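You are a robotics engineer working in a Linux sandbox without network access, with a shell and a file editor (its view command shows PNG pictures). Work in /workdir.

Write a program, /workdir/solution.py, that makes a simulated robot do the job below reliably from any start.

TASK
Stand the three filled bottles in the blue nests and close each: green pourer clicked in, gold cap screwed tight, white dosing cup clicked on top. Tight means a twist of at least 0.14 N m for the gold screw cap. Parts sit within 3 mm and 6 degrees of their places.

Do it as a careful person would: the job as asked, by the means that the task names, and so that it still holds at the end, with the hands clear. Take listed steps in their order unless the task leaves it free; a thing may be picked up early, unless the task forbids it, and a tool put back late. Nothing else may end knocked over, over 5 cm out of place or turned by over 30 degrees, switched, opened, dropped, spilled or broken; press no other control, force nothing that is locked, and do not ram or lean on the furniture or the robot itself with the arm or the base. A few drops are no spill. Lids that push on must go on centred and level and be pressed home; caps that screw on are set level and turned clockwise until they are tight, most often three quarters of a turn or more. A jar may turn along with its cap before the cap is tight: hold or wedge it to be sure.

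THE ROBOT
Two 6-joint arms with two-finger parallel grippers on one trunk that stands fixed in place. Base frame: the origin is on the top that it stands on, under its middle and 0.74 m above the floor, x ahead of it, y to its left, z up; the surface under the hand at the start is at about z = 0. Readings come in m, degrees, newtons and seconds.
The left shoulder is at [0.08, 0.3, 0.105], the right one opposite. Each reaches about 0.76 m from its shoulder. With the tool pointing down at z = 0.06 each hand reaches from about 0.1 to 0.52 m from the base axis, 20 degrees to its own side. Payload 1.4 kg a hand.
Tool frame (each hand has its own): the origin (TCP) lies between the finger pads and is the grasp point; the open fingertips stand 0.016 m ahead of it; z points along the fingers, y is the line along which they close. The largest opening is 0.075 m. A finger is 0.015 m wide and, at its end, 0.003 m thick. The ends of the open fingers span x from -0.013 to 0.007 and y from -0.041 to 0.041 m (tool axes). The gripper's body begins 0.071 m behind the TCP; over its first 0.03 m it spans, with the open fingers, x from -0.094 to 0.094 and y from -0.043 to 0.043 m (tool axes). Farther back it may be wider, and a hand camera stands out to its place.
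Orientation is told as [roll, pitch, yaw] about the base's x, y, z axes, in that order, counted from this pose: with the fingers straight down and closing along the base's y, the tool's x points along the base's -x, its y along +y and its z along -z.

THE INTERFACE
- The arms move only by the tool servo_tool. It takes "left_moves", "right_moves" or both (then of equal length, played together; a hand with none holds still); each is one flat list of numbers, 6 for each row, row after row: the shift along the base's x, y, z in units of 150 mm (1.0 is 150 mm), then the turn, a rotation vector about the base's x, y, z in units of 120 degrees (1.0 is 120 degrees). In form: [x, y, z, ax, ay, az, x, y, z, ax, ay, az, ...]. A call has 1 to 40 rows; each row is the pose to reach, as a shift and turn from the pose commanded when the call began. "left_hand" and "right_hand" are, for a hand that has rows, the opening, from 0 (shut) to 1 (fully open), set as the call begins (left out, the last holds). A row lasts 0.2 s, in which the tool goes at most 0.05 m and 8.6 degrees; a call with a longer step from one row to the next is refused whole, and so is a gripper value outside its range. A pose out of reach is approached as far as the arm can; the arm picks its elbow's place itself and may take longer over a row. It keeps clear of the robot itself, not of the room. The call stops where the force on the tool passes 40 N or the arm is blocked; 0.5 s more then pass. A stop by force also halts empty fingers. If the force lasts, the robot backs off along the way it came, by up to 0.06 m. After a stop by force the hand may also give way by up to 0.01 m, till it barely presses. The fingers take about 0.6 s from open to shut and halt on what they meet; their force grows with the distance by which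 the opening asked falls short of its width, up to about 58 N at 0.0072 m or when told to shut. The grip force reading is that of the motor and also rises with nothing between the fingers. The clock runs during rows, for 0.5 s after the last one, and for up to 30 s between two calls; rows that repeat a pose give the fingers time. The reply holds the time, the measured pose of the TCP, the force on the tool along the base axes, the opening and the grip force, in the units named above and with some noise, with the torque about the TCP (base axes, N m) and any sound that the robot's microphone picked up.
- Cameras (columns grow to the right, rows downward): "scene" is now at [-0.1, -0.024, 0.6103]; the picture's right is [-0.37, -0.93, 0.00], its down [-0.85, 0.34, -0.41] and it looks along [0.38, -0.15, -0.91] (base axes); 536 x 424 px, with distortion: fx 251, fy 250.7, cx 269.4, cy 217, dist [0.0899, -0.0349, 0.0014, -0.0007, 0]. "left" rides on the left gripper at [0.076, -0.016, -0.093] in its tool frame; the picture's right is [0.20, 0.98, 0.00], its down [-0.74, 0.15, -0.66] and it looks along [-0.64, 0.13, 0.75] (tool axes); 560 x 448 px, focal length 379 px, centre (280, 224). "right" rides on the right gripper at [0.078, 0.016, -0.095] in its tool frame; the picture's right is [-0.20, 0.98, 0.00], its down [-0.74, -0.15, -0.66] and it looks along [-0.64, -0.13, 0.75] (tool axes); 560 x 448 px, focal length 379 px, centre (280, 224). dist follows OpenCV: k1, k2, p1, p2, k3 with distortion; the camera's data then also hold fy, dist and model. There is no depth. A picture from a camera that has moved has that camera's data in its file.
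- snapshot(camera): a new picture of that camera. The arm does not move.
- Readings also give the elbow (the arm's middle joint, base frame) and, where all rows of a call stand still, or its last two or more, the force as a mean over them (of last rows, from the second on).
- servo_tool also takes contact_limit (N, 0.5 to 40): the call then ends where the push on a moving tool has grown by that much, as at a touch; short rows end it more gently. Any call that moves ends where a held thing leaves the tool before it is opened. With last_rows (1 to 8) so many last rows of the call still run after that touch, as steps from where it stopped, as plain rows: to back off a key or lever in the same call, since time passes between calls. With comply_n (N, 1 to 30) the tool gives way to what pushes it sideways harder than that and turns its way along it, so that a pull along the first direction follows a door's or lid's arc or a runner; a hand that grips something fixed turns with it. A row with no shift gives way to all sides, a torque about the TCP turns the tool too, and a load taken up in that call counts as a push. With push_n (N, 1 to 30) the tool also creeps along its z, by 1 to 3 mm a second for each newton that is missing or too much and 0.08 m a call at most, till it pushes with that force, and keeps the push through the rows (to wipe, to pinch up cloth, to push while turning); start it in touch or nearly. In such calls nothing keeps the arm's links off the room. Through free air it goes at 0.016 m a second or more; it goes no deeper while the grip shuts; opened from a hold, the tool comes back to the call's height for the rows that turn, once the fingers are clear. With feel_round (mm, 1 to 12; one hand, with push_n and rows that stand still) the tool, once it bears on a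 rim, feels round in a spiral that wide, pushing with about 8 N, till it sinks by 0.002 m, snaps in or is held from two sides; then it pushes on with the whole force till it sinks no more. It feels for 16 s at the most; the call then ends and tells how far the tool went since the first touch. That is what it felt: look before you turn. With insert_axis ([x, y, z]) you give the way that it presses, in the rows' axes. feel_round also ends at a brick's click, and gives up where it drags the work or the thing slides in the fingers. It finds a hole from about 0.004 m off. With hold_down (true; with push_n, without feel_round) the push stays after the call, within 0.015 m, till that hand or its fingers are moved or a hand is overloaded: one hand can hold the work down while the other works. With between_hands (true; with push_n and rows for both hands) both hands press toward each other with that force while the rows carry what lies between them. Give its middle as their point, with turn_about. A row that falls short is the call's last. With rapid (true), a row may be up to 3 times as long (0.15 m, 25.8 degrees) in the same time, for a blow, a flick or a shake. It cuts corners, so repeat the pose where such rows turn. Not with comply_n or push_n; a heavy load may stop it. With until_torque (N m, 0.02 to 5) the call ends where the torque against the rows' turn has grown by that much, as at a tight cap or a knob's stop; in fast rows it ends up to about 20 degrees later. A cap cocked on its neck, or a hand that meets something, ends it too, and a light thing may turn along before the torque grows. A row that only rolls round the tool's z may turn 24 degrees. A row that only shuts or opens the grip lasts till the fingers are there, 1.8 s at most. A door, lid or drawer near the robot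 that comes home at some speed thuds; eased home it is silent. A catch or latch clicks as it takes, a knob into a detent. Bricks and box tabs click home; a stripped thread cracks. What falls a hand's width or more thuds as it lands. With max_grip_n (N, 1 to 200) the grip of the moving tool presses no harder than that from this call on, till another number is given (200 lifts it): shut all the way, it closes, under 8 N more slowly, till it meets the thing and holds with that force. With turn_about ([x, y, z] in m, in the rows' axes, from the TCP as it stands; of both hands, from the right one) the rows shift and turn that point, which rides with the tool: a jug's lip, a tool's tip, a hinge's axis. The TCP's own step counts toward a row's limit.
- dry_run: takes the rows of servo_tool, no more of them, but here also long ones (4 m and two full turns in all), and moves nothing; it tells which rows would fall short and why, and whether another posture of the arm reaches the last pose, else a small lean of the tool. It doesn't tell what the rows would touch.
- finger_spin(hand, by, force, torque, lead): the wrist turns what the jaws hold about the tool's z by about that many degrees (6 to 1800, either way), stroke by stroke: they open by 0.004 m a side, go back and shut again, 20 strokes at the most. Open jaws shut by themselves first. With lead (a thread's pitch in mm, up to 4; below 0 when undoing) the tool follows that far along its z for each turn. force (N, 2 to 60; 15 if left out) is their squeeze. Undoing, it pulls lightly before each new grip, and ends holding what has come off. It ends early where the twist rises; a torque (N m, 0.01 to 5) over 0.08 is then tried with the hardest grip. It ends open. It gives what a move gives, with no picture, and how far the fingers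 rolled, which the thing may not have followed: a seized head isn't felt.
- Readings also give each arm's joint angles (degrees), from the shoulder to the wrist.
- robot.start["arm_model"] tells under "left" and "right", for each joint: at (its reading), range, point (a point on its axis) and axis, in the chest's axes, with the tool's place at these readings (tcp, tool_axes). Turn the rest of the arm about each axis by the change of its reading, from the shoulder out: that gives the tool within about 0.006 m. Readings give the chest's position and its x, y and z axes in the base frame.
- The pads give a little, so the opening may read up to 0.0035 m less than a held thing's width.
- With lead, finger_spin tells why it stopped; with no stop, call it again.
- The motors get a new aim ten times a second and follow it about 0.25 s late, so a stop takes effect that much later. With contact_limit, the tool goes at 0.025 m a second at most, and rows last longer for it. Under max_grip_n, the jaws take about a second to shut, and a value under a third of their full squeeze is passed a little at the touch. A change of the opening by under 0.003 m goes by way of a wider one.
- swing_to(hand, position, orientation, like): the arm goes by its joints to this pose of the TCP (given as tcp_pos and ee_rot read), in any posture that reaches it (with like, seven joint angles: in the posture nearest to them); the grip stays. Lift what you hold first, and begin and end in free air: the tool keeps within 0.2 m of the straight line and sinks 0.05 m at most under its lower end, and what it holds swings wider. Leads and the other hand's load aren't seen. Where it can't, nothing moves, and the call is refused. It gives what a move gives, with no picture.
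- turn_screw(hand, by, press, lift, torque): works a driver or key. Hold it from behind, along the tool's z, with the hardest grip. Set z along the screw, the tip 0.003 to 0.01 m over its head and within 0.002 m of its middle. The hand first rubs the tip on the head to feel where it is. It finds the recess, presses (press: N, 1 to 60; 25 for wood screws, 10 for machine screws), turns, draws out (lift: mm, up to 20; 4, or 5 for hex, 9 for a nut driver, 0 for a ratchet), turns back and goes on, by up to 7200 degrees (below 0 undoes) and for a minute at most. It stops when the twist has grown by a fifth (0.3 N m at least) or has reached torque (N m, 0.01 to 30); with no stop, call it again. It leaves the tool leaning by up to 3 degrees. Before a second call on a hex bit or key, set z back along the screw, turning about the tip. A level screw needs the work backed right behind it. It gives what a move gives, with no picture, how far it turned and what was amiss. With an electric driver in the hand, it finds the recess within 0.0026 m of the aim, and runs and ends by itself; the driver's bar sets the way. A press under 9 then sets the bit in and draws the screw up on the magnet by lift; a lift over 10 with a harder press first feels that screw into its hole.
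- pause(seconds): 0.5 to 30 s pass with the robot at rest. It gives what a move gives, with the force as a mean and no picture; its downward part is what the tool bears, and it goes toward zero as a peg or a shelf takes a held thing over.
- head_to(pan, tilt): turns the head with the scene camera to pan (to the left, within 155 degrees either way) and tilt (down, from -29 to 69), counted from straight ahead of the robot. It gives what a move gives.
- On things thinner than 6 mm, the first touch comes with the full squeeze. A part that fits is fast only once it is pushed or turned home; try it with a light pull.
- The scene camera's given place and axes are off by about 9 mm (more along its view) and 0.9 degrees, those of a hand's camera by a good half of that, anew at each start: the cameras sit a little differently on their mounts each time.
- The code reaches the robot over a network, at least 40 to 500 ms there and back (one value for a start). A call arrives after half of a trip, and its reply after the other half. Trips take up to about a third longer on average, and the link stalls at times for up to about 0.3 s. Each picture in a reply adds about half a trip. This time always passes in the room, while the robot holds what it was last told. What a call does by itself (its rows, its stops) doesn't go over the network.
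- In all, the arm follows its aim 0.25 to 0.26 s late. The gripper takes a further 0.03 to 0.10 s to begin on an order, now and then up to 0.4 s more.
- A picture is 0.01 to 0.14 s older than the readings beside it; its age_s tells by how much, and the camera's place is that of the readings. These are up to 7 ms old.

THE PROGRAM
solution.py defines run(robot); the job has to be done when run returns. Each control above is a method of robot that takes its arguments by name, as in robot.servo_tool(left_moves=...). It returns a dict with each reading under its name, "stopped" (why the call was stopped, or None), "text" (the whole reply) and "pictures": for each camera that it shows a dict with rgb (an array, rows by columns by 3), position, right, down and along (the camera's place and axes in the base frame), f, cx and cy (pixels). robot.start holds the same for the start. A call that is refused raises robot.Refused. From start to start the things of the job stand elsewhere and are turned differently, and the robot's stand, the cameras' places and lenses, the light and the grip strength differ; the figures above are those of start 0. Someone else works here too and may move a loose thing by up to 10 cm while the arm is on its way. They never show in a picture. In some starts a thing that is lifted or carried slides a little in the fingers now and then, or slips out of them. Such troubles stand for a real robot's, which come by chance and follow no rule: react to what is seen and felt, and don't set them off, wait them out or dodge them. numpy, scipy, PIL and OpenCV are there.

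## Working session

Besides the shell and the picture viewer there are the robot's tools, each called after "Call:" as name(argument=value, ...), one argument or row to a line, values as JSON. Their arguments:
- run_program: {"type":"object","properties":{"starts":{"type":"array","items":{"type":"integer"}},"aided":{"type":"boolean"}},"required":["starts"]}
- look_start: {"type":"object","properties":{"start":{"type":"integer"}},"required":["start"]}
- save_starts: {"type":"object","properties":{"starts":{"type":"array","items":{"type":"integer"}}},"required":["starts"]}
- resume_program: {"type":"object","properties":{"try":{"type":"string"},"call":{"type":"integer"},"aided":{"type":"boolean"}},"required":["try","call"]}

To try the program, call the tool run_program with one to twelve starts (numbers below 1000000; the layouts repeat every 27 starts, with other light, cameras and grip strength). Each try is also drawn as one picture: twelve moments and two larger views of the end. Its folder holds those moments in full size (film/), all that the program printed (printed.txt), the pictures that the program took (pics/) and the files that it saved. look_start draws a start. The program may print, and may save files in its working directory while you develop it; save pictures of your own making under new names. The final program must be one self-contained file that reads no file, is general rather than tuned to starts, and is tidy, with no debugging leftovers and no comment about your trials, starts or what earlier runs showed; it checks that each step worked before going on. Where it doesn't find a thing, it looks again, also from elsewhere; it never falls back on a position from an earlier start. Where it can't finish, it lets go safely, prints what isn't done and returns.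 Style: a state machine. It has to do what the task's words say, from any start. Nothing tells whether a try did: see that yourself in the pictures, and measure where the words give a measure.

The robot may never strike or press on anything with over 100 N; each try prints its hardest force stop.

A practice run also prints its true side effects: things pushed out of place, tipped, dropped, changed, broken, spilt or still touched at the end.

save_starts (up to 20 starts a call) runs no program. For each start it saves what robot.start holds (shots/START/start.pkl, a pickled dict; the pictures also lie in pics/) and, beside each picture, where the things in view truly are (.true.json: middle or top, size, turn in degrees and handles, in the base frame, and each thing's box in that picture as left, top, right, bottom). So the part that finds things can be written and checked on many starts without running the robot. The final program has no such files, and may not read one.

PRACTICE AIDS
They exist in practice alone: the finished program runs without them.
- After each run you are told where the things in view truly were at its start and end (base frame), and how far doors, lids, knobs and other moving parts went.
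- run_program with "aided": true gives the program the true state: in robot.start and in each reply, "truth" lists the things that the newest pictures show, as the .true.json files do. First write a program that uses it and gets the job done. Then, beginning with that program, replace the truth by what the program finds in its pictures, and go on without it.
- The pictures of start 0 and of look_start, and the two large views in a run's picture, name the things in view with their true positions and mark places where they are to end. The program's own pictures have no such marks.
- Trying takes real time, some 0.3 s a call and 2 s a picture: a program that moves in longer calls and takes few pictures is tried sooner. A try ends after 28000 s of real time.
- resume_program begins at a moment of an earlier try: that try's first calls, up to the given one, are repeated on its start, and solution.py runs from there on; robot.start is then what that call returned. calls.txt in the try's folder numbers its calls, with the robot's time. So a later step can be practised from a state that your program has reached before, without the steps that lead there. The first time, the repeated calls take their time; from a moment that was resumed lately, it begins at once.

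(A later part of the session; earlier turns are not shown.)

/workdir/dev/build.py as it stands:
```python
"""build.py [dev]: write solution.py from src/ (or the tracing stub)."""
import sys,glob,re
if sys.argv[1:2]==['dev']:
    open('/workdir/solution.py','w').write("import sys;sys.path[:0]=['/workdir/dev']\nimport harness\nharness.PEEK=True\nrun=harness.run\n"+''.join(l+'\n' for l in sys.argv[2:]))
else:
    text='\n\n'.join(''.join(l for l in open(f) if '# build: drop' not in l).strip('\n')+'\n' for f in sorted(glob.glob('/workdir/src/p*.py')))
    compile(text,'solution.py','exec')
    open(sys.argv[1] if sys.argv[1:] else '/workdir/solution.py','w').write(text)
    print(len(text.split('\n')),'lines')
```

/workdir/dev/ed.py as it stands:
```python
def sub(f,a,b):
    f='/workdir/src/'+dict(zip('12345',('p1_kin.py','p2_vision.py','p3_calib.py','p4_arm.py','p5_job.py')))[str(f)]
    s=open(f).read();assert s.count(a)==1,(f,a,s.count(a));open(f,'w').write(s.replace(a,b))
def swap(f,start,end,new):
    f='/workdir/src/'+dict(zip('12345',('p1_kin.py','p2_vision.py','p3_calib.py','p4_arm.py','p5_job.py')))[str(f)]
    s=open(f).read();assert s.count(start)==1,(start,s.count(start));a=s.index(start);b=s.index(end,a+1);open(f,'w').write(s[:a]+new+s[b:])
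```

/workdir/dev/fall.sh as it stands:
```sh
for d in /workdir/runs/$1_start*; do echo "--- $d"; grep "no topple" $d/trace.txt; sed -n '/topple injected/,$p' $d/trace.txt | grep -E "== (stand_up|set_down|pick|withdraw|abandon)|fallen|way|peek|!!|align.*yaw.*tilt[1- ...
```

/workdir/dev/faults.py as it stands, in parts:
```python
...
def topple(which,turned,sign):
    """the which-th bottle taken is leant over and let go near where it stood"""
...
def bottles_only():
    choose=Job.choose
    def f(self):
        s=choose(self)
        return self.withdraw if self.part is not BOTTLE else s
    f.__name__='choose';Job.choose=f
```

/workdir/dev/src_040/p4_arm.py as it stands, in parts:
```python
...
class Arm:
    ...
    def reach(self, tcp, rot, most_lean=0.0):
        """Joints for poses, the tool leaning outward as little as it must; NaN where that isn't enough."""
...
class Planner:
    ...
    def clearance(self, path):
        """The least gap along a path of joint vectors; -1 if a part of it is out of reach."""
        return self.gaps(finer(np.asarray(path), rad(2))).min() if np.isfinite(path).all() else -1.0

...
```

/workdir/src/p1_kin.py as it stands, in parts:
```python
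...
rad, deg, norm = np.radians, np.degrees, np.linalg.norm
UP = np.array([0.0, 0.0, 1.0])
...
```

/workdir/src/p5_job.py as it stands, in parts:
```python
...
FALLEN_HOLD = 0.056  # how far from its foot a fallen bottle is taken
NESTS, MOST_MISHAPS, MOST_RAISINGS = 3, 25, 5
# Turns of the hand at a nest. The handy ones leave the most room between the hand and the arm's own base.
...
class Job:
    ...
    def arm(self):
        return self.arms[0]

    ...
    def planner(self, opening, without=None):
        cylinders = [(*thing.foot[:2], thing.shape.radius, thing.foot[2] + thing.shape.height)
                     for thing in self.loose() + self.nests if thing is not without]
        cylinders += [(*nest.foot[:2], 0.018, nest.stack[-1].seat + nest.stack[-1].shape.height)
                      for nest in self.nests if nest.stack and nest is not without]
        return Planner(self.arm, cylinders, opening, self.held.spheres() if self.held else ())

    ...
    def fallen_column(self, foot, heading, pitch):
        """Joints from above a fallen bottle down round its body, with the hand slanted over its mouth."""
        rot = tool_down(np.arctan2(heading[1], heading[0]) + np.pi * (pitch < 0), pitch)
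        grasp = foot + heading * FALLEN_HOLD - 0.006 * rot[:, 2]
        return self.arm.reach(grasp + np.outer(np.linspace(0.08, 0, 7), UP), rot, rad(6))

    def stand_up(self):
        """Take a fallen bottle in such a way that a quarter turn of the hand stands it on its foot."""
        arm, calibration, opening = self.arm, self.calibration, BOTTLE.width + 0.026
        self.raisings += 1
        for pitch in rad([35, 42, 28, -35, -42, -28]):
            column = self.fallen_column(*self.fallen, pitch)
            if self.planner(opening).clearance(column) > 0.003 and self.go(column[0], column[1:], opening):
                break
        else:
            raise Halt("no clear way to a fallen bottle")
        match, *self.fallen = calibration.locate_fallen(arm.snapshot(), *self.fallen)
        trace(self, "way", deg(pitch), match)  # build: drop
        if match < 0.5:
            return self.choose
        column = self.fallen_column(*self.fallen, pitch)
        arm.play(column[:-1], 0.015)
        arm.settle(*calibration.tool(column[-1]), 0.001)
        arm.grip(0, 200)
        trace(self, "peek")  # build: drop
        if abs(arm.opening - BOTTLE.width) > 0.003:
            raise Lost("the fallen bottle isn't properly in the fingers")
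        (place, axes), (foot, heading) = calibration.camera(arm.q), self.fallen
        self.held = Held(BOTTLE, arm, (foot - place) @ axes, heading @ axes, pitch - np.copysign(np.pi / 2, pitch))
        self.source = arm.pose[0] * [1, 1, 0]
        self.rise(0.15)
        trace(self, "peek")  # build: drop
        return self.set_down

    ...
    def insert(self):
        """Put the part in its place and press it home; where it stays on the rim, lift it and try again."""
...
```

View /workdir/dev/m2.png

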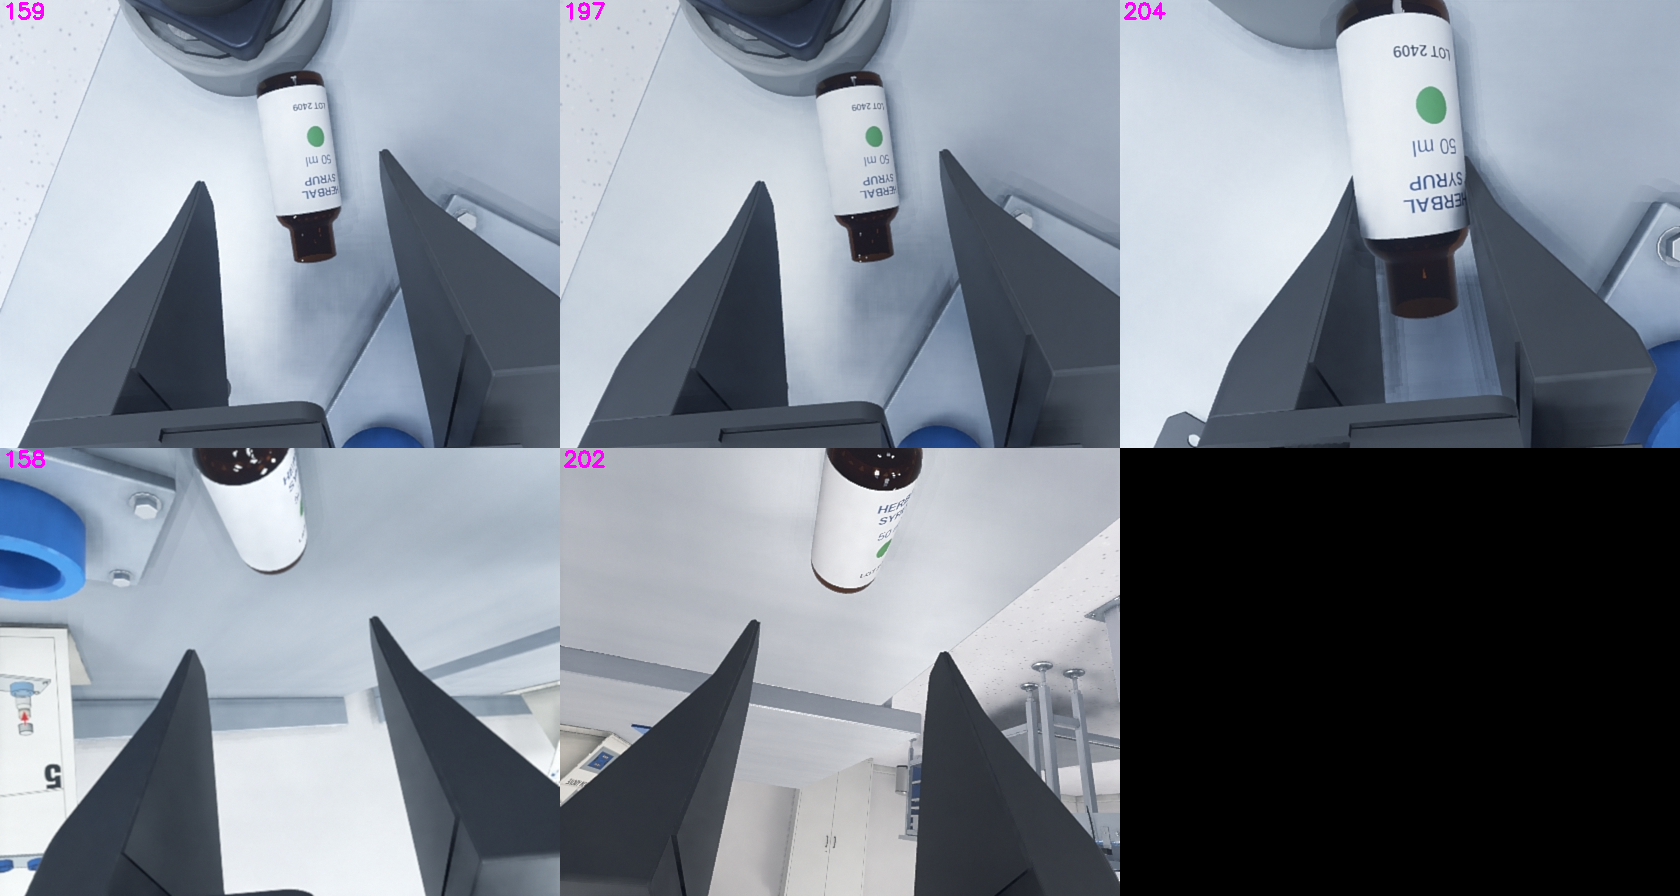

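```bash
cd /workdir && python - <<'E'
import sys;sys.path.insert(0,'dev')
from ed import *
sub(5,'''        grasp = foot + heading * FALLEN_HOLD - 0.006 * rot[:, 2]
        return self.arm.reach(grasp + np.outer(np.linspace(0.08, 0, 7), UP), rot, rad(6))
''','''        return self.arm.reach(foot + heading * FALLEN_HOLD - np.outer(np.linspace(0.09, 0.006, 7), rot[:, 2]), rot, rad(6))
''')
sub(5,'''        for pitch in rad([35, 42, 28, -35, -42, -28]):
            column = self.fallen_column(*self.fallen, pitch)
            if self.planner(opening).clearance(column) > 0.003 and''','''        for pitch in rad([35, 27, 42, -35, -27, -42]):
            column = self.fallen_column(*self.fallen, pitch)
            if self.planner(opening).clearance(column) > 0.011 and''')
E
cat > solution.py <<'E'
import sys;sys.path[:0]=['/workdir/dev']
import harness,faults
harness.PEEK=True
run=faults.run
faults.PLAN={162:'topple(3,90,1);bottles_only()',163:'topple(3,0,-1);bottles_only()',164:'topple(2,0,1);bottles_only()',165:'topple(3,-60,-1);bottles_only()',166:'topple(3,70,-1);bottles_only()',167:'topple(3,20,-1);bottles_only()','any':'topple(2,30,1);bottles_only()'}
E
```

```text
(no output)
```

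Call:
run_program(
  starts=[162,163,164,165,166,167],
  aided=true,
)

```text
start 162: the program ran to its end; ended at 492 s after 345 calls; force stops 0; side effects: none; picture: runs/047_start162/film.png
truly, at the start (base frame, m): filled amber bottle middle [0.254, 0.073, 0.047], turned -89.0 degrees; filled amber bottle middle [0.192, 0.159, 0.047], turned -102.0 degrees; filled amber bottle middle [0.096, 0.071, 0.047], turned -64.0 degrees; green pourer middle [0.178, -0.485, 0.013], turned -173.0 degrees; gold screw cap middle [0.244, -0.477, 0.016], turned -173.0 degrees; white dosing cup middle [0.309, -0.469, 0.017], turned -173.0 degrees; green pourer middle [0.186, -0.55, 0.013], turned -173.0 degrees; gold screw cap middle [0.252, -0.543, 0.016], turned -173.0 degrees; white dosing cup middle [0.317, -0.535, 0.017], turned -173.0 degrees; green pourer middle [0.194, -0.616, 0.013], turned -173.0 degrees; gold screw cap middle [0.26, -0.608, 0.016], turned -173.0 degrees; white dosing cup middle [0.325, -0.6, 0.017], turned -173.0 degrees; grey closure tray middle [0.252, -0.543, 0.006], turned -83.0 degrees
truly, at the end (base frame, m): filled amber bottle middle [0.195, -0.2, 0.055], turned -130.0 degrees; filled amber bottle middle [0.163, 0.053, 0.018], turned 60.0 degrees; filled amber bottle middle [0.195, -0.3, 0.055], turned -163.0 degrees; green pourer middle [0.178, -0.485, 0.013], turned -173.0 degrees; gold screw cap middle [0.244, -0.477, 0.016], turned -173.0 degrees; white dosing cup middle [0.309, -0.469, 0.017], turned -173.0 degrees; green pourer middle [0.186, -0.55, 0.013], turned -173.0 degrees; gold screw cap middle [0.252, -0.543, 0.016], turned -173.0 degrees; white dosing cup middle [0.317, -0.535, 0.017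], turned -173.0 degrees; gold screw cap middle [0.26, -0.608, 0.016], turned -173.0 degrees; white dosing cup middle [0.325, -0.6, 0.017], turned -173.0 degrees; grey closure tray middle [0.252, -0.543, 0.006], turned -83.0 degrees
carry: injected
stand_up: no clear way to a fallen bottle
stand_up: no clear way to a fallen bottle
stand_up: no clear way to a fallen bottle
stand_up: no clear way to a fallen bottle
stand_up: no clear way to a fallen bottle
Not done: nest 1 lacks its bottle, pourer, screw cap, dosing cup; nest 2 lacks its pourer, screw cap, dosing cup; nest 3 lacks its pourer, screw cap, dosing cup

start 163: the program ran to its end; ended at 349 s after 248 calls; force stops 0; side effects: none; picture: runs/047_start163/film.png
truly, at the start (base frame, m): filled amber bottle middle [0.29, 0.414, 0.047], turned -71.0 degrees; filled amber bottle middle [0.059, 0.435, 0.047], turned -105.0 degrees; filled amber bottle middle [0.135, 0.42, 0.047], turned -114.0 degrees; green pourer middle [0.129, -0.052, 0.013], turned -168.0 degrees; gold screw cap middle [0.194, -0.039, 0.016], turned -168.0 degrees; white dosing cup middle [0.258, -0.025, 0.017], turned -168.0 degrees; green pourer middle [0.142, -0.117, 0.013], turned -168.0 degrees; gold screw cap middle [0.207, -0.103, 0.016], turned -168.0 degrees; white dosing cup middle [0.272, -0.09, 0.017], turned -168.0 degrees; green pourer middle [0.156, -0.181, 0.013], turned -168.0 degrees; gold screw cap middle [0.22, -0.168, 0.016], turned -168.0 degrees; white dosing cup middle [0.285, -0.155, 0.017], turned -168.0 degrees; leaflet middle [0.492, 0.105, 0.133], turned -94.0 degrees; grey closure tray middle [0.207, -0.103, 0.006], turned -78.0 degrees
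truly, at the end (base frame, m): filled amber bottle middle [0.195, 0.2, 0.055], turned -121.0 degrees; filled amber bottle middle [0.195, 0.1, 0.055], turned -2.0 degrees; filled amber bottle middle [0.195, 0.3, 0.055], turned -107.0 degrees; green pourer middle [0.129, -0.052, 0.013], turned -168.0 degrees; gold screw cap middle [0.194, -0.039, 0.016], turned -168.0 degrees; white dosing cup middle [0.258, -0.025, 0.017], turned -168.0 degrees; green pourer middle [0.142, -0.117, 0.013], turned -168.0 degrees; gold screw cap middle [0.207, -0.103, 0.016], turned -168.0 degrees; white dosing cup middle [0.272, -0.09, 0.017], turned -168.0 degrees; green pourer middle [0.156, -0.181, 0.013], turned -168.0 degrees; gold screw cap middle [0.22, -0.168, 0.016], turned -168.0 degrees; white dosing cup middle [0.285, -0.155, 0.017], turned -168.0 degrees; syrup bottle middle [0.145, -0.855, 0.048], turned -10.0 degrees; syrup bottle middle [0.07, -0.855, 0.048], turned -150.0 degrees; syrup bottle middle [0.22, -0.855, 0.048], turned -175.0 degrees; syrup bottle middle [0.145, -0.93, 0.048], turned -80.0 degrees
carry: injected
Not done: nest 1 lacks its pourer, screw cap, dosing cup; nest 2 lacks its pourer, screw cap, dosing cup; nest 3 lacks its pourer, screw cap, dosing cup

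start 164: the program ran to its end; ended at 251 s after 164 calls; force stops 0; side effects: none; picture: runs/047_start164/film.png
truly, at the start (base frame, m): filled amber bottle middle [0.204, 0.061, 0.047], turned -53.0 degrees; filled amber bottle middle [0.268, 0.142, 0.047], turned -97.0 degrees; filled amber bottle middle [0.118, -0.03, 0.047], turned -58.0 degrees; green pourer middle [0.038, -0.507, 0.013], turned -161.0 degrees; gold screw cap middle [0.101, -0.486, 0.016], turned -161.0 degrees; white dosing cup middle [0.164, -0.465, 0.017], turned -161.0 degrees; green pourer middle [0.059, -0.57, 0.013], turned -161.0 degrees; gold screw cap middle [0.122, -0.549, 0.016], turned -161.0 degrees; white dosing cup middle [0.185, -0.528, 0.017], turned -161.0 degrees; green pourer middle [0.08, -0.632, 0.013], turned -161.0 degrees; gold screw cap middle [0.143, -0.611, 0.016], turned -161.0 degrees; white dosing cup middle [0.205, -0.591, 0.017], turned -161.0 degrees; leaflet middle [0.487, -0.145, 0.133], turned -93.0 degrees; grey closure tray middle [0.122, -0.549, 0.006], turned -71.0 degrees
truly, at the end (base frame, m): filled amber bottle middle [0.195, -0.2, 0.055], turned -102.0 degrees; filled amber bottle middle [0.195, -0.101, 0.055], turned -16.0 degrees; filled amber bottle middle [0.195, -0.299, 0.055], turned -151.0 degrees; green pourer middle [0.038, -0.507, 0.013], turned -161.0 degrees; gold screw cap middle [0.101, -0.486, 0.016], turned -161.0 degrees; white dosing cup middle [0.164, -0.465, 0.017], turned -161.0 degrees; green pourer middle [0.059, -0.57, 0.013], turned -161.0 degrees; gold screw cap middle [0.122, -0.549, 0.016], turned -161.0 degrees; white dosing cup middle [0.185, -0.528, 0.017], turned -161.0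 degrees; green pourer middle [0.08, -0.632, 0.013], turned -161.0 degrees; gold screw cap middle [0.143, -0.611, 0.016], turned -161.0 degrees; white dosing cup middle [0.205, -0.591, 0.017], turned -161.0 degrees; grey closure tray middle [0.122, -0.549, 0.006], turned -71.0 degrees
Not done: nest 1 lacks its pourer, screw cap, dosing cup; nest 2 lacks its pourer, screw cap, dosing cup; nest 3 lacks its pourer, screw cap, dosing cup

start 165: the program ran to its end; ended at 391 s after 344 calls; force stops 0; side effects: none; picture: runs/047_start165/film.png
truly, at the start (base frame, m): filled amber bottle middle [0.117, -0.085, 0.047], turned -105.0 degrees; filled amber bottle middle [0.184, 0.056, 0.047], turned -162.0 degrees; filled amber bottle middle [0.104, 0.022, 0.047], turned -103.0 degrees; green pourer middle [0.14, -0.459, 0.013], turned 145.0 degrees; white dosing cup middle [0.249, -0.534, 0.017], turned 145.0 degrees; green pourer middle [0.103, -0.513, 0.013], turned 145.0 degrees; gold screw cap middle [0.157, -0.551, 0.016], turned 145.0 degrees; white dosing cup middle [0.211, -0.589, 0.017], turned 145.0 degrees; green pourer middle [0.065, -0.568, 0.013], turned 145.0 degrees; gold screw cap middle [0.119, -0.605, 0.016], turned 145.0 degrees; white dosing cup middle [0.173, -0.643, 0.017], turned 145.0 degrees; grey closure tray middle [0.157, -0.551, 0.006], turned -125.0 degrees
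truly, at the end (base frame, m): filled amber bottle middle [0.195, -0.2, 0.055], turned 150.0 degrees; filled amber bottle middle [0.121, -0.019, 0.018], turned 129.0 degrees; green pourer middle [0.14, -0.459, 0.013], turned 145.0 degrees; gold screw cap middle [0.194, -0.497, 0.016], turned 145.0 degrees; white dosing cup middle [0.249, -0.534, 0.017], turned 145.0 degrees; green pourer middle [0.103, -0.513, 0.013], turned 145.0 degrees; gold screw cap middle [0.157, -0.551, 0.016], turned 145.0 degrees; white dosing cup middle [0.211, -0.589, 0.017], turned 145.0 degrees; green pourer middle [0.065, -0.568, 0.013], turned 145.0 degrees; gold screw cap middle [0.119, -0.605, 0.016], turned 145.0 degrees; white dosing cup middle [0.173, -0.643, 0.017], turned 145.0 degrees; grey closure tray middle [0.157, -0.551, 0.006], turned -125.0 degrees; blue keeper plate middle [0.275, 0.93, 0.02], turned -86.0 degrees
carry: injected
stand_up: no clear way to a fallen bottle
stand_up: no clear way to a fallen bottle
stand_up: no clear way to a fallen bottle
stand_up: no clear way to a fallen bottle
stand_up: no clear way to a fallen bottle
Not done: nest 1 lacks its bottle, pourer, screw cap, dosing cup; nest 2 lacks its pourer, screw cap, dosing cup; nest 3 lacks its pourer, screw cap, dosing cup

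start 166: the program ran to its end; ended at 457 s after 319 calls; force stops 0; side effects: none; picture: runs/047_start166/film.png
truly, at the start (base frame, m): filled amber bottle middle [0.211, 0.037, 0.047], turned -82.0 degrees; filled amber bottle middle [0.198, 0.142, 0.047], turned -96.0 degrees; filled amber bottle middle [0.087, 0.045, 0.047], turned -54.0 degrees; green pourer middle [0.092, -0.506, 0.013], turned -168.0 degrees; gold screw cap middle [0.157, -0.492, 0.016], turned -168.0 degrees; white dosing cup middle [0.221, -0.478, 0.017], turned -168.0 degrees; green pourer middle [0.106, -0.57, 0.013], turned -168.0 degrees; gold screw cap middle [0.171, -0.556, 0.016], turned -168.0 degrees; white dosing cup middle [0.235, -0.542, 0.017], turned -168.0 degrees; green pourer middle [0.12, -0.635, 0.013], turned -168.0 degrees; gold screw cap middle [0.185, -0.621, 0.016], turned -168.0 degrees; white dosing cup middle [0.249, -0.607, 0.017], turned -168.0 degrees; grey closure tray middle [0.171, -0.556, 0.006], turned -78.0 degrees
truly, at the end (base frame, m): filled amber bottle middle [0.195, -0.3, 0.055], turned -175.0 degrees; filled amber bottle middle [0.326, 0.386, 0.018], turned 68.0 degrees; filled amber bottle middle [0.195, -0.2, 0.055], turned -117.0 degrees; green pourer middle [0.092, -0.506, 0.013], turned -168.0 degrees; white dosing cup middle [0.221, -0.478, 0.017], turned -168.0 degrees; green pourer middle [0.106, -0.57, 0.013], turned -168.0 degrees; gold screw cap middle [0.171, -0.556, 0.016], turned -168.0 degrees; white dosing cup middle [0.235, -0.542, 0.017], turned -168.0 degrees; green pourer middle [0.12, -0.635, 0.013], turned -168.0 degrees; gold screw cap middle [0.185, -0.621, 0.016], turned -168.0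 degrees; grey closure tray middle [0.171, -0.556, 0.006], turned -78.0 degrees
carry: injected
Not done: nest 1 lacks its pourer, screw cap, dosing cup; nest 2 lacks its pourer, screw cap, dosing cup; nest 3 lacks its bottle, pourer, screw cap, dosing cup

start 167: the program ran to its end; ended at 397 s after 242 calls; force stops 0; side effects: none; picture: runs/047_start167/film.png
truly, at the start (base frame, m): filled amber bottle middle [0.207, -0.051, 0.047], turned -91.0 degrees; filled amber bottle middle [0.178, 0.099, 0.047], turned -124.0 degrees; filled amber bottle middle [0.051, -0.076, 0.047], turned -91.0 degrees; green pourer middle [0.059, -0.508, 0.013], turned 169.0 degrees; gold screw cap middle [0.124, -0.52, 0.016], turned 169.0 degrees; white dosing cup middle [0.189, -0.533, 0.017], turned 169.0 degrees; green pourer middle [0.047, -0.573, 0.013], turned 169.0 degrees; gold screw cap middle [0.111, -0.585, 0.016], turned 169.0 degrees; white dosing cup middle [0.176, -0.597, 0.017], turned 169.0 degrees; green pourer middle [0.034, -0.637, 0.013], turned 169.0 degrees; gold screw cap middle [0.099, -0.65, 0.016], turned 169.0 degrees; white dosing cup middle [0.164, -0.662, 0.017], turned 169.0 degrees; leaflet middle [0.407, -0.288, 0.133], turned -92.0 degrees; grey closure tray middle [0.111, -0.585, 0.006], turned -101.0 degrees
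truly, at the end (base frame, m): filled amber bottle middle [0.195, -0.35, 0.055], turned 179.0 degrees; filled amber bottle middle [0.195, -0.25, 0.055], turned 169.0 degrees; green pourer middle [0.059, -0.508, 0.013], turned 169.0 degrees; gold screw cap middle [0.124, -0.52, 0.016], turned 169.0 degrees; white dosing cup middle [0.189, -0.533, 0.017], turned 169.0 degrees; green pourer middle [0.047, -0.573, 0.013], turned 169.0 degrees; gold screw cap middle [0.111, -0.585, 0.016], turned 169.0 degrees; white dosing cup middle [0.176, -0.597, 0.017], turned 169.0 degrees; green pourer middle [0.034, -0.637, 0.013], turned 169.0 degrees; gold screw cap middle [0.099, -0.65, 0.016], turned 169.0 degrees; white dosing cup middle [0.164, -0.662, 0.017], turned 169.0 degrees; grey closure tray middle [0.111, -0.585, 0.006], turned -101.0 degrees; leaflet middle [0.407, -0.288, 0.133], turned -92.0 degrees; blue keeper plate middle [0.275, 0.88, 0.02], turned -86.0 degrees
carry: injected
Not done: nest 1 lacks its pourer, screw cap, dosing cup; nest 2 lacks its pourer, screw cap, dosing cup; nest 3 lacks its pourer, screw cap, dosing cup
```

```bash
cd /workdir && bash dev/fall.sh 047 11
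```

```text
--- /workdir/runs/047_start162
!! topple injected 90 1
     fallen m0.79 s1.00 neck[132.5  74.3  16.3] heading 148 slope -1
 160   266 == stand_up bottle tcp[ 112.6 -106.3  191. ] bottle0 pourer3 cap3 cup3
!! stand_up: no clear way to a fallen bottle
     fallen m0.76 s1.00 neck[133.   74.6  15.8] heading 148 slope -1
 167   274 == stand_up bottle tcp[ 111.9 -106.5  191.3] bottle0 pourer3 cap3 cup3
!! stand_up: no clear way to a fallen bottle
     fallen m0.77 s1.00 neck[133.2  74.   16.2] heading 147 slope -1
 174   283 == stand_up bottle tcp[ 111.7 -106.1  190.7] bottle0 pourer3 cap3 cup3
!! stand_up: no clear way to a fallen bottle
     fallen m0.74 s1.00 neck[133.2  74.3  15.9] heading 147 slope -1
--- /workdir/runs/047_start163
!! topple injected 0 -1
     fallen m0.92 s0.80 neck[ 46.  508.5  16.9] heading -87 slope 1
 184   250 == stand_up bottle tcp[ 59.2 501.  190.7] bottle0 pourer3 cap3 cup3
     fallen m0.86 s1.00 neck[ 45.5 508.8  17. ] heading -86 slope 1
 189   254   way (np.float64(-27.0), np.float64(0.8564814814814815))
 196   264   peek tcp[ 42.7 535.5  22.3] F[ 0.9 -0.1 -0.5] op 0.0337 T[amber [0.048, 0.549, 0.017] yaw-176 tilt90 z-0.007]
 198   267   peek tcp[ 41.2 534.  146.3] F[ 0.3 -1.1 -1.4] op 0.0337 T[amber [0.044, 0.546, 0.14] yaw-174 tilt89 z0.115]
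 198   267 == set_down bottle tcp[ 41.2 534.  146.3] bottle0 pourer3 cap3 cup3
 201   274   align m0.93 err [-47.9   0.5  26.3] held [-47.9   0.2  30.6] ax[50.8  0.3] yaw -104 r 0.235 z 56.4 T[amber [0.05, 0.536, 0.1] yaw136 tilt2 z0.052]
 204   279   peek tcp[ 48.  534.4  59.9] F[-0.1 -0.8  4.8] op 0.0337 T[amber [0.052, 0.537, 0.047] yaw134 tilt2 z0.0]
 215   295 == pick bottle tcp[ 45.7 536.1 126.8] bottle1 pourer3 cap3 cup3
--- /workdir/runs/047_start164
!! no topple
--- /workdir/runs/047_start165
!! topple injected -60 -1
     fallen m0.94 s1.00 neck[ 86.7 -37.3  13. ] heading -140 slope 0
     fallen m0.95 s1.00 neck[ 86.7 -38.4  14.4] heading -140 slope 1
 159   219 == stand_up bottle tcp[ 61.3 -98.6 190.2] bottle0 pourer3 cap3 cup3
!! stand_up: no clear way to a fallen bottle
     fallen m0.95 s1.00 neck[ 87.1 -37.3  13.3] heading -141 slope 0
     fallen m0.95 s1.00 neck[ 87.  -38.4  14.7] heading -140 slope 1
 166   226 == stand_up bottle tcp[ 60.4 -98.6 190.2] bottle0 pourer3 cap3 cup3
!! stand_up: no clear way to a fallen bottle
     fallen m0.94 s1.00 neck[ 86.8 -37.4  13.5] heading -140 slope 0
     fallen m0.94 s1.00 neck[ 86.8 -38.4  14.8] heading -140 slope 1
--- /workdir/runs/047_start166
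!! topple injected 70 -1
 317   455 == withdraw pourer tcp[  14.9 -465.   161.1] bottle0 pourer3 cap4 cup3
--- /workdir/runs/047_start167
!! topple injected 20 -1
     fallen m0.78 s1.00 neck[143.2 -89.5  12.2] heading -73 slope 2
     fallen m0.85 s1.00 neck[142.3 -90.9  15.2] heading -71 slope -0
 168   273 == stand_up bottle tcp[ 60.4 -98.6 189.3] bottle0 pourer3 cap3 cup3
     fallen m0.87 s1.00 neck[141.7 -90.2  17.6] heading -71 slope 0
 173   281   way (np.float64(-27.0), np.float64(0.8719211822660099))
 178   289   peek tcp[132.6 -65.1  22.6] F[0.  0.  0.7] op 0.0341 T[amber [0.118, -0.057, 0.018] yaw19 tilt90 z0.0]
 180   293   peek tcp[132.6 -67.9 145.1] F[-0.1 -0.8 -1.6] op 0.0341 T[amber [0.118, -0.058, 0.14] yaw18 tilt89 z0.121]
 180   293 == set_down bottle tcp[132.6 -67.9 145.1] bottle0 pourer3 cap3 cup3
 184   302   align m0.77 err [-52.    1.   26.2] held [-50.7  -0.3  31. ] ax[50.8 -0.1] yaw -104 r 0.378 z 58.2 T[amber [0.161, 0.059, 0.102] yaw-121 tilt2 z0.054]
 187   314   peek tcp[176.1  61.7  61.7] F[0.3 0.2 2.5] op 0.0341 T[amber [0.162, 0.06, 0.047] yaw-122 tilt2 z0.0]
```

```bash
cd /workdir && python - <<'E'
import sys;sys.path.insert(0,'dev')
from ed import *
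sub(5,'NESTS, MOST_MISHAPS, MOST_RAISINGS = 3, 25, 5','NESTS, MOST_MISHAPS, MOST_RAISINGS = 3, 25, 4')
E
python dev/build.py dev; rm -rf dev/src_048; cp -r src dev/src_048
```

```text
(no output)
```

Call:
run_program(
  starts=[168,170,173,177,178,183,184,185,187,190,171,175],
  aided=true,
)

```text
start 168: the program ran to its end; ended at 1208 s after 873 calls; force stops 0; side effects: none; picture: runs/048_start168/film.png
truly, at the start (base frame, m): filled amber bottle middle [0.198, 0.06, 0.047], turned -92.0 degrees; filled amber bottle middle [0.119, 0.159, 0.047], turned -123.0 degrees; filled amber bottle middle [0.108, -0.033, 0.047], turned -121.0 degrees; green pourer middle [0.159, -0.51, 0.013], turned -152.0 degrees; gold screw cap middle [0.217, -0.479, 0.016], turned -152.0 degrees; white dosing cup middle [0.275, -0.447, 0.017], turned -152.0 degrees; green pourer middle [0.19, -0.568, 0.013], turned -152.0 degrees; gold screw cap middle [0.248, -0.537, 0.016], turned -152.0 degrees; white dosing cup middle [0.306, -0.505, 0.017], turned -152.0 degrees; green pourer middle [0.222, -0.626, 0.013], turned -152.0 degrees; gold screw cap middle [0.28, -0.595, 0.016], turned -152.0 degrees; white dosing cup middle [0.338, -0.564, 0.017], turned -152.0 degrees; grey closure tray middle [0.248, -0.537, 0.006], turned -62.0 degrees; leaflet middle [0.435, -0.102, 0.133], turned -103.0 degrees
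truly, at the end (base frame, m): filled amber bottle middle [0.196, -0.2, 0.055], turned -139.0 degrees; filled amber bottle middle [0.196, -0.1, 0.055], turned -93.0 degrees; filled amber bottle middle [0.195, -0.299, 0.055], turned 155.0 degrees; white dosing cup middle [0.195, -0.299, 0.103], turned -133.0 degrees; white dosing cup middle [0.196, -0.2, 0.103], turned -92.0 degrees; white dosing cup middle [0.196, -0.1, 0.103], turned -70.0 degrees; grey closure tray middle [0.248, -0.537, 0.006], turned -62.0 degrees
All three bottles stand closed in their nests.

start 170: the program ran to its end; ended at 1133 s after 828 calls; force stops 0; side effects: none; picture: runs/048_start170/film.png
truly, at the start (base frame, m): filled amber bottle middle [0.025, -0.504, 0.047], turned 75.0 degrees; filled amber bottle middle [0.275, -0.607, 0.047], turned 89.0 degrees; filled amber bottle middle [0.349, -0.472, 0.047], turned 103.0 degrees; green pourer middle [0.267, -0.049, 0.013], turned -28.0 degrees; gold screw cap middle [0.209, -0.018, 0.016], turned -28.0 degrees; white dosing cup middle [0.15, 0.013, 0.017], turned -28.0 degrees; green pourer middle [0.298, 0.009, 0.013], turned -28.0 degrees; gold screw cap middle [0.24, 0.04, 0.016], turned -28.0 degrees; white dosing cup middle [0.182, 0.071, 0.017], turned -28.0 degrees; green pourer middle [0.329, 0.067, 0.013], turned -28.0 degrees; gold screw cap middle [0.271, 0.099, 0.016], turned -28.0 degrees; white dosing cup middle [0.213, 0.13, 0.017], turned -28.0 degrees; grey closure tray middle [0.24, 0.04, 0.006], turned 62.0 degrees
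truly, at the end (base frame, m): filled amber bottle middle [0.155, -0.25, 0.055], turned 175.0 degrees; filled amber bottle middle [0.155, -0.149, 0.055], turned 177.0 degrees; filled amber bottle middle [0.155, -0.35, 0.055], turned 78.0 degrees; white dosing cup middle [0.155, -0.25, 0.103], turned -92.0 degrees; white dosing cup middle [0.155, -0.149, 0.103], turned -27.0 degrees; syrup bottle middle [0.13, 0.805, 0.048], turned 5.0 degrees; syrup bottle middle [0.205, 0.805, 0.048], turned 170.0 degrees; syrup bottle middle [0.28, 0.805, 0.048], turned 30.0 degrees; syrup bottle middle [0.13, 0.88, 0.048], turned 65.0 degrees; syrup bottle middle [0.205, 0.88, 0.048], turned 100.0 degrees; syrup bottle middle [0.28, 0.88, 0.048], turned 125.0 degrees; leaflet middle [-0.148, -0.253, 0.133], turned 91.0 degrees
tighten: a pose is out of reach
All three bottles stand closed in their nests.

start 173: the program ran to its end; ended at 1522 s after 914 calls; force stops 0; side effects: none; picture: runs/048_start173/film.png
truly, at the start (base frame, m): filled amber bottle middle [0.214, -0.068, 0.047], turned -89.0 degrees; filled amber bottle middle [0.103, 0.063, 0.047], turned -96.0 degrees; filled amber bottle middle [0.008, -0.093, 0.047], turned -78.0 degrees; green pourer middle [0.086, -0.507, 0.013], turned 150.0 degrees; gold screw cap middle [0.143, -0.54, 0.016], turned 150.0 degrees; white dosing cup middle [0.2, -0.572, 0.017], turned 150.0 degrees; green pourer middle [0.053, -0.564, 0.013], turned 150.0 degrees; gold screw cap middle [0.11, -0.597, 0.016], turned 150.0 degrees; white dosing cup middle [0.167, -0.63, 0.017], turned 150.0 degrees; green pourer middle [0.02, -0.621, 0.013], turned 150.0 degrees; gold screw cap middle [0.077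, -0.654, 0.016], turned 150.0 degrees; white dosing cup middle [0.135, -0.687, 0.017], turned 150.0 degrees; leaflet middle [0.439, -0.183, 0.133], turned -106.0 degrees; grey closure tray middle [0.11, -0.597, 0.006], turned -120.0 degrees
truly, at the end (base frame, m): filled amber bottle middle [0.195, -0.25, 0.055], turned -162.0 degrees; filled amber bottle middle [0.195, -0.35, 0.055], turned 77.0 degrees; filled amber bottle middle [0.194, -0.15, 0.055], turned -159.0 degrees; white dosing cup middle [0.195, -0.25, 0.103], turned -124.0 degrees; white dosing cup middle [0.195, -0.35, 0.103], turned -174.0 degrees; white dosing cup middle [0.194, -0.15, 0.103], turned -95.0 degrees; grey closure tray middle [0.11, -0.597, 0.006], turned -120.0 degrees; blue keeper plate middle [0.275, 0.88, 0.02], turned -86.0 degrees; leaflet middle [0.439, -0.183, 0.133], turned -106.0 degrees
All three bottles stand closed in their nests.

start 177: the program ran to its end; ended at 1326 s after 1019 calls; force stops 0; side effects: none; picture: runs/048_start177/film.png
truly, at the start (base frame, m): filled amber bottle middle [0.162, -0.018, 0.047], turned -84.0 degrees; filled amber bottle middle [0.047, 0.116, 0.047], turned -105.0 degrees; filled amber bottle middle [-0.055, -0.099, 0.047], turned -59.0 degrees; green pourer middle [0.119, -0.526, 0.013], turned 171.0 degrees; gold screw cap middle [0.184, -0.535, 0.016], turned 171.0 degrees; white dosing cup middle [0.249, -0.545, 0.017], turned 171.0 degrees; green pourer middle [0.109, -0.591, 0.013], turned 171.0 degrees; gold screw cap middle [0.174, -0.601, 0.016], turned 171.0 degrees; white dosing cup middle [0.239, -0.611, 0.017], turned 171.0 degrees; green pourer middle [0.099, -0.656, 0.013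], turned 171.0 degrees; gold screw cap middle [0.164, -0.666, 0.016], turned 171.0 degrees; white dosing cup middle [0.23, -0.676, 0.017], turned 171.0 degrees; grey closure tray middle [0.174, -0.601, 0.006], turned -99.0 degrees
truly, at the end (base frame, m): filled amber bottle middle [0.144, -0.349, 0.055], turned 113.0 degrees; filled amber bottle middle [0.145, -0.15, 0.055], turned -117.0 degrees; white dosing cup middle [0.144, -0.349, 0.103], turned 179.0 degrees; white dosing cup middle [0.145, -0.15, 0.103], turned -73.0 degrees; grey closure tray middle [0.174, -0.601, 0.006], turned -99.0 degrees; blue keeper plate middle [0.225, 0.88, 0.02], turned -86.0 degrees; leaflet middle [0.412, -0.16, 0.133], turned -100.0 degrees
pick: a pose is out of reach
All three bottles stand closed in their nests.

start 178: the program ran to its end; ended at 1427 s after 826 calls; force stops 0; side effects: none; picture: runs/048_start178/film.png
truly, at the start (base frame, m): filled amber bottle middle [0.046, -0.093, 0.047], turned 41.0 degrees; green pourer middle [0.292, 0.544, 0.013], turned 16.0 degrees; gold screw cap middle [0.228, 0.526, 0.016], turned 16.0 degrees; white dosing cup middle [0.164, 0.508, 0.017], turned 16.0 degrees; green pourer middle [0.274, 0.607, 0.013], turned 16.0 degrees; gold screw cap middle [0.21, 0.59, 0.016], turned 16.0 degrees; white dosing cup middle [0.147, 0.572, 0.017], turned 16.0 degrees; green pourer middle [0.256, 0.671, 0.013], turned 16.0 degrees; gold screw cap middle [0.193, 0.653, 0.016], turned 16.0 degrees; white dosing cup middle [0.129, 0.636, 0.017], turned 16.0 degrees; grey closure tray middle [0.21, 0.59, 0.006], turned 106.0 degrees
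truly, at the end (base frame, m): filled amber bottle middle [0.155, 0.35, 0.055], turned -97.0 degrees; filled amber bottle middle [0.156, 0.15, 0.055], turned 132.0 degrees; filled amber bottle middle [0.155, 0.251, 0.055], turned 135.0 degrees; white dosing cup middle [0.155, 0.35, 0.103], turned -5.0 degrees; white dosing cup middle [0.155, 0.251, 0.103], turned -72.0 degrees; white dosing cup middle [0.156, 0.15, 0.103], turned -108.0 degrees; grey closure tray middle [0.21, 0.59, 0.006], turned 106.0 degrees; leaflet middle [-0.144, 0.338, 0.133], turned 98.0 degrees; blue keeper plate middle [0.075, -0.88, 0.02], turned 94.0 degrees
tighten: a pose is out of reach
All three bottles stand closed in their nests.

start 183: the program ran to its end; ended at 1308 s after 880 calls; force stops 0; side effects: none; picture: runs/048_start183/film.png
truly, at the start (base frame, m): filled amber bottle middle [0.13, -0.014, 0.047], turned -76.0 degrees; filled amber bottle middle [0.202, 0.132, 0.047], turned -162.0 degrees; filled amber bottle middle [0.074, 0.07, 0.047], turned -56.0 degrees; green pourer middle [0.122, -0.441, 0.013], turned 164.0 degrees; gold screw cap middle [0.185, -0.46, 0.016], turned 164.0 degrees; white dosing cup middle [0.248, -0.479, 0.017], turned 164.0 degrees; green pourer middle [0.103, -0.504, 0.013], turned 164.0 degrees; gold screw cap middle [0.166, -0.523, 0.016], turned 164.0 degrees; white dosing cup middle [0.23, -0.542, 0.017], turned 164.0 degrees; green pourer middle [0.084, -0.568, 0.013], turned 164.0 degrees; gold screw cap middle [0.148, -0.586, 0.016], turned 164.0 degrees; white dosing cup middle [0.211, -0.605, 0.017], turned 164.0 degrees; grey closure tray middle [0.166, -0.523, 0.006], turned -106.0 degrees
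truly, at the end (base frame, m): filled amber bottle middle [0.195, -0.2, 0.055], turned -121.0 degrees; filled amber bottle middle [0.196, -0.3, 0.055], turned -160.0 degrees; white dosing cup middle [0.196, -0.3, 0.103], turned -139.0 degrees; grey closure tray middle [0.166, -0.523, 0.006], turned -106.0 degrees; leaflet middle [0.451, -0.251, 0.133], turned -79.0 degrees; blue keeper plate middle [0.275, 0.93, 0.02], turned -86.0 degrees
pick: stopped in row 10 (right hand): the held thing left the tool; the commanded pose is now the measured one
recover: the bottle has left the hand
All three bottles stand closed in their nests.

start 184: the program ran to its end; ended at 1148 s after 801 calls; force stops 0; side effects: none; picture: runs/048_start184/film.png
truly, at the start (base frame, m): filled amber bottle middle [0.277, 0.053, 0.047], turned -94.0 degrees; filled amber bottle middle [0.282, 0.15, 0.047], turned -92.0 degrees; filled amber bottle middle [0.151, -0.012, 0.047], turned -48.0 degrees; green pourer middle [0.075, -0.445, 0.013], turned -170.0 degrees; gold screw cap middle [0.14, -0.434, 0.016], turned -170.0 degrees; white dosing cup middle [0.205, -0.422, 0.017], turned -170.0 degrees; green pourer middle [0.087, -0.51, 0.013], turned -170.0 degrees; gold screw cap middle [0.152, -0.499, 0.016], turned -170.0 degrees; white dosing cup middle [0.216, -0.487, 0.017], turned -170.0 degrees; green pourer middle [0.098, -0.575, 0.013], turned -170.0 degrees; gold screw cap middle [0.163, -0.564, 0.016], turned -170.0 degrees; white dosing cup middle [0.228, -0.552, 0.017], turned -170.0 degrees; grey closure tray middle [0.152, -0.499, 0.006], turned -80.0 degrees
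truly, at the end (base frame, m): filled amber bottle middle [0.195, -0.3, 0.055], turned -138.0 degrees; white dosing cup middle [0.195, -0.3, 0.103], turned -147.0 degrees; white dosing cup middle [0.194, -0.1, 0.103], turned -74.0 degrees; grey closure tray middle [0.152, -0.499, 0.006], turned -80.0 degrees; leaflet middle [0.46, -0.21, 0.133], turned -84.0 degrees
All three bottles stand closed in their nests.

start 185: the program ran to its end; ended at 1557 s after 870 calls; force stops 0; side effects: none; picture: runs/048_start185/film.png
truly, at the start (base frame, m): filled amber bottle middle [0.287, 0.018, 0.047], turned -96.0 degrees; filled amber bottle middle [0.206, 0.016, 0.047], turned -154.0 degrees; filled amber bottle middle [0.055, 0.072, 0.047], turned -80.0 degrees; green pourer middle [0.077, -0.469, 0.013], turned -164.0 degrees; gold screw cap middle [0.141, -0.45, 0.016], turned -164.0 degrees; white dosing cup middle [0.204, -0.432, 0.017], turned -164.0 degrees; green pourer middle [0.096, -0.532, 0.013], turned -164.0 degrees; gold screw cap middle [0.159, -0.513, 0.016], turned -164.0 degrees; white dosing cup middle [0.222, -0.495, 0.017], turned -164.0 degrees; green pourer middle [0.114, -0.595, 0.013], turned -164.0 degrees; gold screw cap middle [0.177, -0.577, 0.016], turned -164.0 degrees; white dosing cup middle [0.241, -0.558, 0.017], turned -164.0 degrees; grey closure tray middle [0.159, -0.513, 0.006], turned -74.0 degrees; leaflet middle [0.466, -0.12, 0.133], turned -82.0 degrees
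truly, at the end (base frame, m): filled amber bottle middle [0.195, -0.099, 0.055], turned -94.0 degrees; filled amber bottle middle [0.195, -0.3, 0.055], turned 167.0 degrees; filled amber bottle middle [0.195, -0.199, 0.055], turned -161.0 degrees; white dosing cup middle [0.195, -0.3, 0.103], turned -141.0 degrees; white dosing cup middle [0.195, -0.199, 0.103], turned -86.0 degrees; white dosing cup middle [0.195, -0.099, 0.103], turned -70.0 degrees; grey closure tray middle [0.159, -0.513, 0.006], turned -74.0 degrees
All three bottles stand closed in their nests.

start 187: the program ran to its end; ended at 500 s after 430 calls; force stops 0; side effects: none; picture: runs/048_start187/film.png
truly, at the start (base frame, m): filled amber bottle middle [0.02, -0.474, 0.047], turned 102.0 degrees; filled amber bottle middle [0.116, -0.537, 0.047], turned 68.0 degrees; filled amber bottle middle [0.291, -0.412, 0.047], turned 106.0 degrees; green pourer middle [0.246, -0.048, 0.013], turned -16.0 degrees; gold screw cap middle [0.182, -0.029, 0.016], turned -16.0 degrees; white dosing cup middle [0.119, -0.011, 0.017], turned -16.0 degrees; gold screw cap middle [0.201, 0.034, 0.016], turned -16.0 degrees; white dosing cup middle [0.137, 0.052, 0.017], turned -16.0 degrees; green pourer middle [0.282, 0.079, 0.013], turned -16.0 degrees; gold screw cap middle [0.219, 0.098, 0.016], turned -16.0 degrees; white dosing cup middle [0.155, 0.116, 0.017], turned -16.0 degrees; grey closure tray middle [0.201, 0.034, 0.006], turned 74.0 degrees
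truly, at the end (base frame, m): filled amber bottle middle [0.156, -0.15, 0.055], turned -116.0 degrees; filled amber bottle middle [0.156, -0.35, 0.055], turned 100.0 degrees; filled amber bottle middle [0.155, -0.25, 0.055], turned 142.0 degrees; green pourer middle [0.156, -0.35, 0.101], turned -111.0 degrees; gold screw cap middle [0.182, -0.029, 0.016], turned -16.0 degrees; white dosing cup middle [0.119, -0.011, 0.017], turned -16.0 degrees; green pourer middle [0.155, -0.25, 0.101], turned -60.0 degrees; gold screw cap middle [0.201, 0.034, 0.016], turned -16.0 degrees; white dosing cup middle [0.137, 0.052, 0.017], turned -16.0 degrees; green pourer middle [0.156, -0.15, 0.101], turned -35.0 degrees; gold screw cap middle [0.219, 0.098, 0.016], turned -16.0 degrees; white dosing cup middle [0.155, 0.116, 0.017], turned -16.0 degrees; leaflet middle [-0.145, -0.378, 0.133], turned 96.0 degrees; syrup bottle middle [0.13, 0.805, 0.048], turned 5.0 degrees; syrup bottle middle [0.205, 0.805, 0.048], turned 170.0 degrees; syrup bottle middle [0.28, 0.805, 0.048], turned 30.0 degrees
Not done: nest 1 lacks its screw cap, dosing cup; nest 2 lacks its screw cap, dosing cup; nest 3 lacks its screw cap, dosing cup

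start 190: the program ran to its end; ended at 1318 s after 859 calls; force stops 0; side effects: none; picture: runs/048_start190/film.png
truly, at the start (base frame, m): filled amber bottle middle [0.29, 0.414, 0.047], turned -71.0 degrees; filled amber bottle middle [0.059, 0.435, 0.047], turned -105.0 degrees; filled amber bottle middle [0.135, 0.42, 0.047], turned -114.0 degrees; green pourer middle [0.129, -0.052, 0.013], turned -168.0 degrees; gold screw cap middle [0.194, -0.039, 0.016], turned -168.0 degrees; white dosing cup middle [0.258, -0.025, 0.017], turned -168.0 degrees; green pourer middle [0.142, -0.117, 0.013], turned -168.0 degrees; gold screw cap middle [0.207, -0.103, 0.016], turned -168.0 degrees; white dosing cup middle [0.272, -0.09, 0.017], turned -168.0 degrees; green pourer middle [0.156, -0.181, 0.013], turned -168.0 degrees; gold screw cap middle [0.22, -0.168, 0.016], turned -168.0 degrees; white dosing cup middle [0.285, -0.155, 0.017], turned -168.0 degrees; leaflet middle [0.492, 0.105, 0.133], turned -94.0 degrees; grey closure tray middle [0.207, -0.103, 0.006], turned -78.0 degrees
truly, at the end (base frame, m): filled amber bottle middle [0.194, 0.301, 0.055], turned -91.0 degrees; filled amber bottle middle [0.195, 0.1, 0.055], turned 89.0 degrees; filled amber bottle middle [0.194, 0.2, 0.055], turned 87.0 degrees; white dosing cup middle [0.194, 0.301, 0.103], turned -93.0 degrees; white dosing cup middle [0.194, 0.2, 0.103], turned -129.0 degrees; white dosing cup middle [0.195, 0.1, 0.103], turned -41.0 degrees; syrup bottle middle [0.145, -0.855, 0.048], turned -10.0 degrees; syrup bottle middle [0.07, -0.855, 0.048], turned -150.0 degrees; syrup bottle middle [0.22, -0.855, 0.048], turned -175.0 degrees; syrup bottle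 middle [0.145, -0.93, 0.048], turned -80.0 degrees; syrup bottle middle [0.07, -0.93, 0.048], turned -55.0 degrees; syrup bottle middle [0.22, -0.93, 0.048], turned -115.0 degrees
All three bottles stand closed in their nests.

start 171: the program ran to its end; ended at 1144 s after 827 calls; force stops 0; side effects: none; picture: runs/048_start171/film.png
truly, at the start (base frame, m): filled amber bottle middle [0.184, 0.133, 0.047], turned -91.0 degrees; filled amber bottle middle [0.115, 0.016, 0.047], turned -53.0 degrees; green pourer middle [0.035, -0.45, 0.013], turned 173.0 degrees; gold screw cap middle [0.101, -0.458, 0.016], turned 173.0 degrees; white dosing cup middle [0.166, -0.466, 0.017], turned 173.0 degrees; green pourer middle [0.028, -0.516, 0.013], turned 173.0 degrees; gold screw cap middle [0.093, -0.524, 0.016], turned 173.0 degrees; white dosing cup middle [0.159, -0.532, 0.017], turned 173.0 degrees; green pourer middle [0.02, -0.581, 0.013], turned 173.0 degrees; gold screw cap middle [0.085, -0.589, 0.016], turned 173.0 degrees; white dosing cup middle [0.151, -0.597, 0.017], turned 173.0 degrees; leaflet middle [0.447, -0.26, 0.133], turned -101.0 degrees; grey closure tray middle [0.093, -0.524, 0.006], turned -97.0 degrees
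truly, at the end (base frame, m): filled amber bottle middle [0.195, -0.2, 0.055], turned -93.0 degrees; filled amber bottle middle [0.195, -0.3, 0.055], turned -171.0 degrees; white dosing cup middle [0.195, -0.3, 0.103], turned -148.0 degrees; white dosing cup middle [0.195, -0.2, 0.103], turned -98.0 degrees; grey closure tray middle [0.093, -0.524, 0.006], turned -97.0 degrees; leaflet middle [0.447, -0.26, 0.133], turned -101.0 degrees; blue keeper plate middle [0.275, 0.93, 0.02], turned -86.0 degrees
All three bottles stand closed in their nests.

start 175: the program ran to its end; ended at 1234 s after 811 calls; force stops 0; side effects: none; picture: runs/048_start175/film.png
truly, at the start (base frame, m): filled amber bottle middle [0.229, 0.013, 0.047], turned -74.0 degrees; filled amber bottle middle [0.104, 0.13, 0.047], turned -147.0 degrees; filled amber bottle middle [0.152, -0.002, 0.047], turned -108.0 degrees; green pourer middle [0.077, -0.459, 0.013], turned -173.0 degrees; gold screw cap middle [0.142, -0.451, 0.016], turned -173.0 degrees; white dosing cup middle [0.208, -0.443, 0.017], turned -173.0 degrees; green pourer middle [0.085, -0.525, 0.013], turned -173.0 degrees; gold screw cap middle [0.15, -0.516, 0.016], turned -173.0 degrees; white dosing cup middle [0.216, -0.508, 0.017], turned -173.0 degrees; green pourer middle [0.093, -0.59, 0.013], turned -173.0 degrees; gold screw cap middle [0.159, -0.582, 0.016], turned -173.0 degrees; white dosing cup middle [0.224, -0.574, 0.017], turned -173.0 degrees; grey closure tray middle [0.15, -0.516, 0.006], turned -83.0 degrees
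truly, at the end (base frame, m): filled amber bottle middle [0.194, -0.1, 0.055], turned -137.0 degrees; filled amber bottle middle [0.195, -0.2, 0.055], turned -161.0 degrees; white dosing cup middle [0.195, -0.2, 0.103], turned -97.0 degrees; white dosing cup middle [0.194, -0.1, 0.103], turned -71.0 degrees; grey closure tray middle [0.15, -0.516, 0.006], turned -83.0 degrees; leaflet middle [0.419, -0.169, 0.133], turned -91.0 degrees
All three bottles stand closed in their nests.
```

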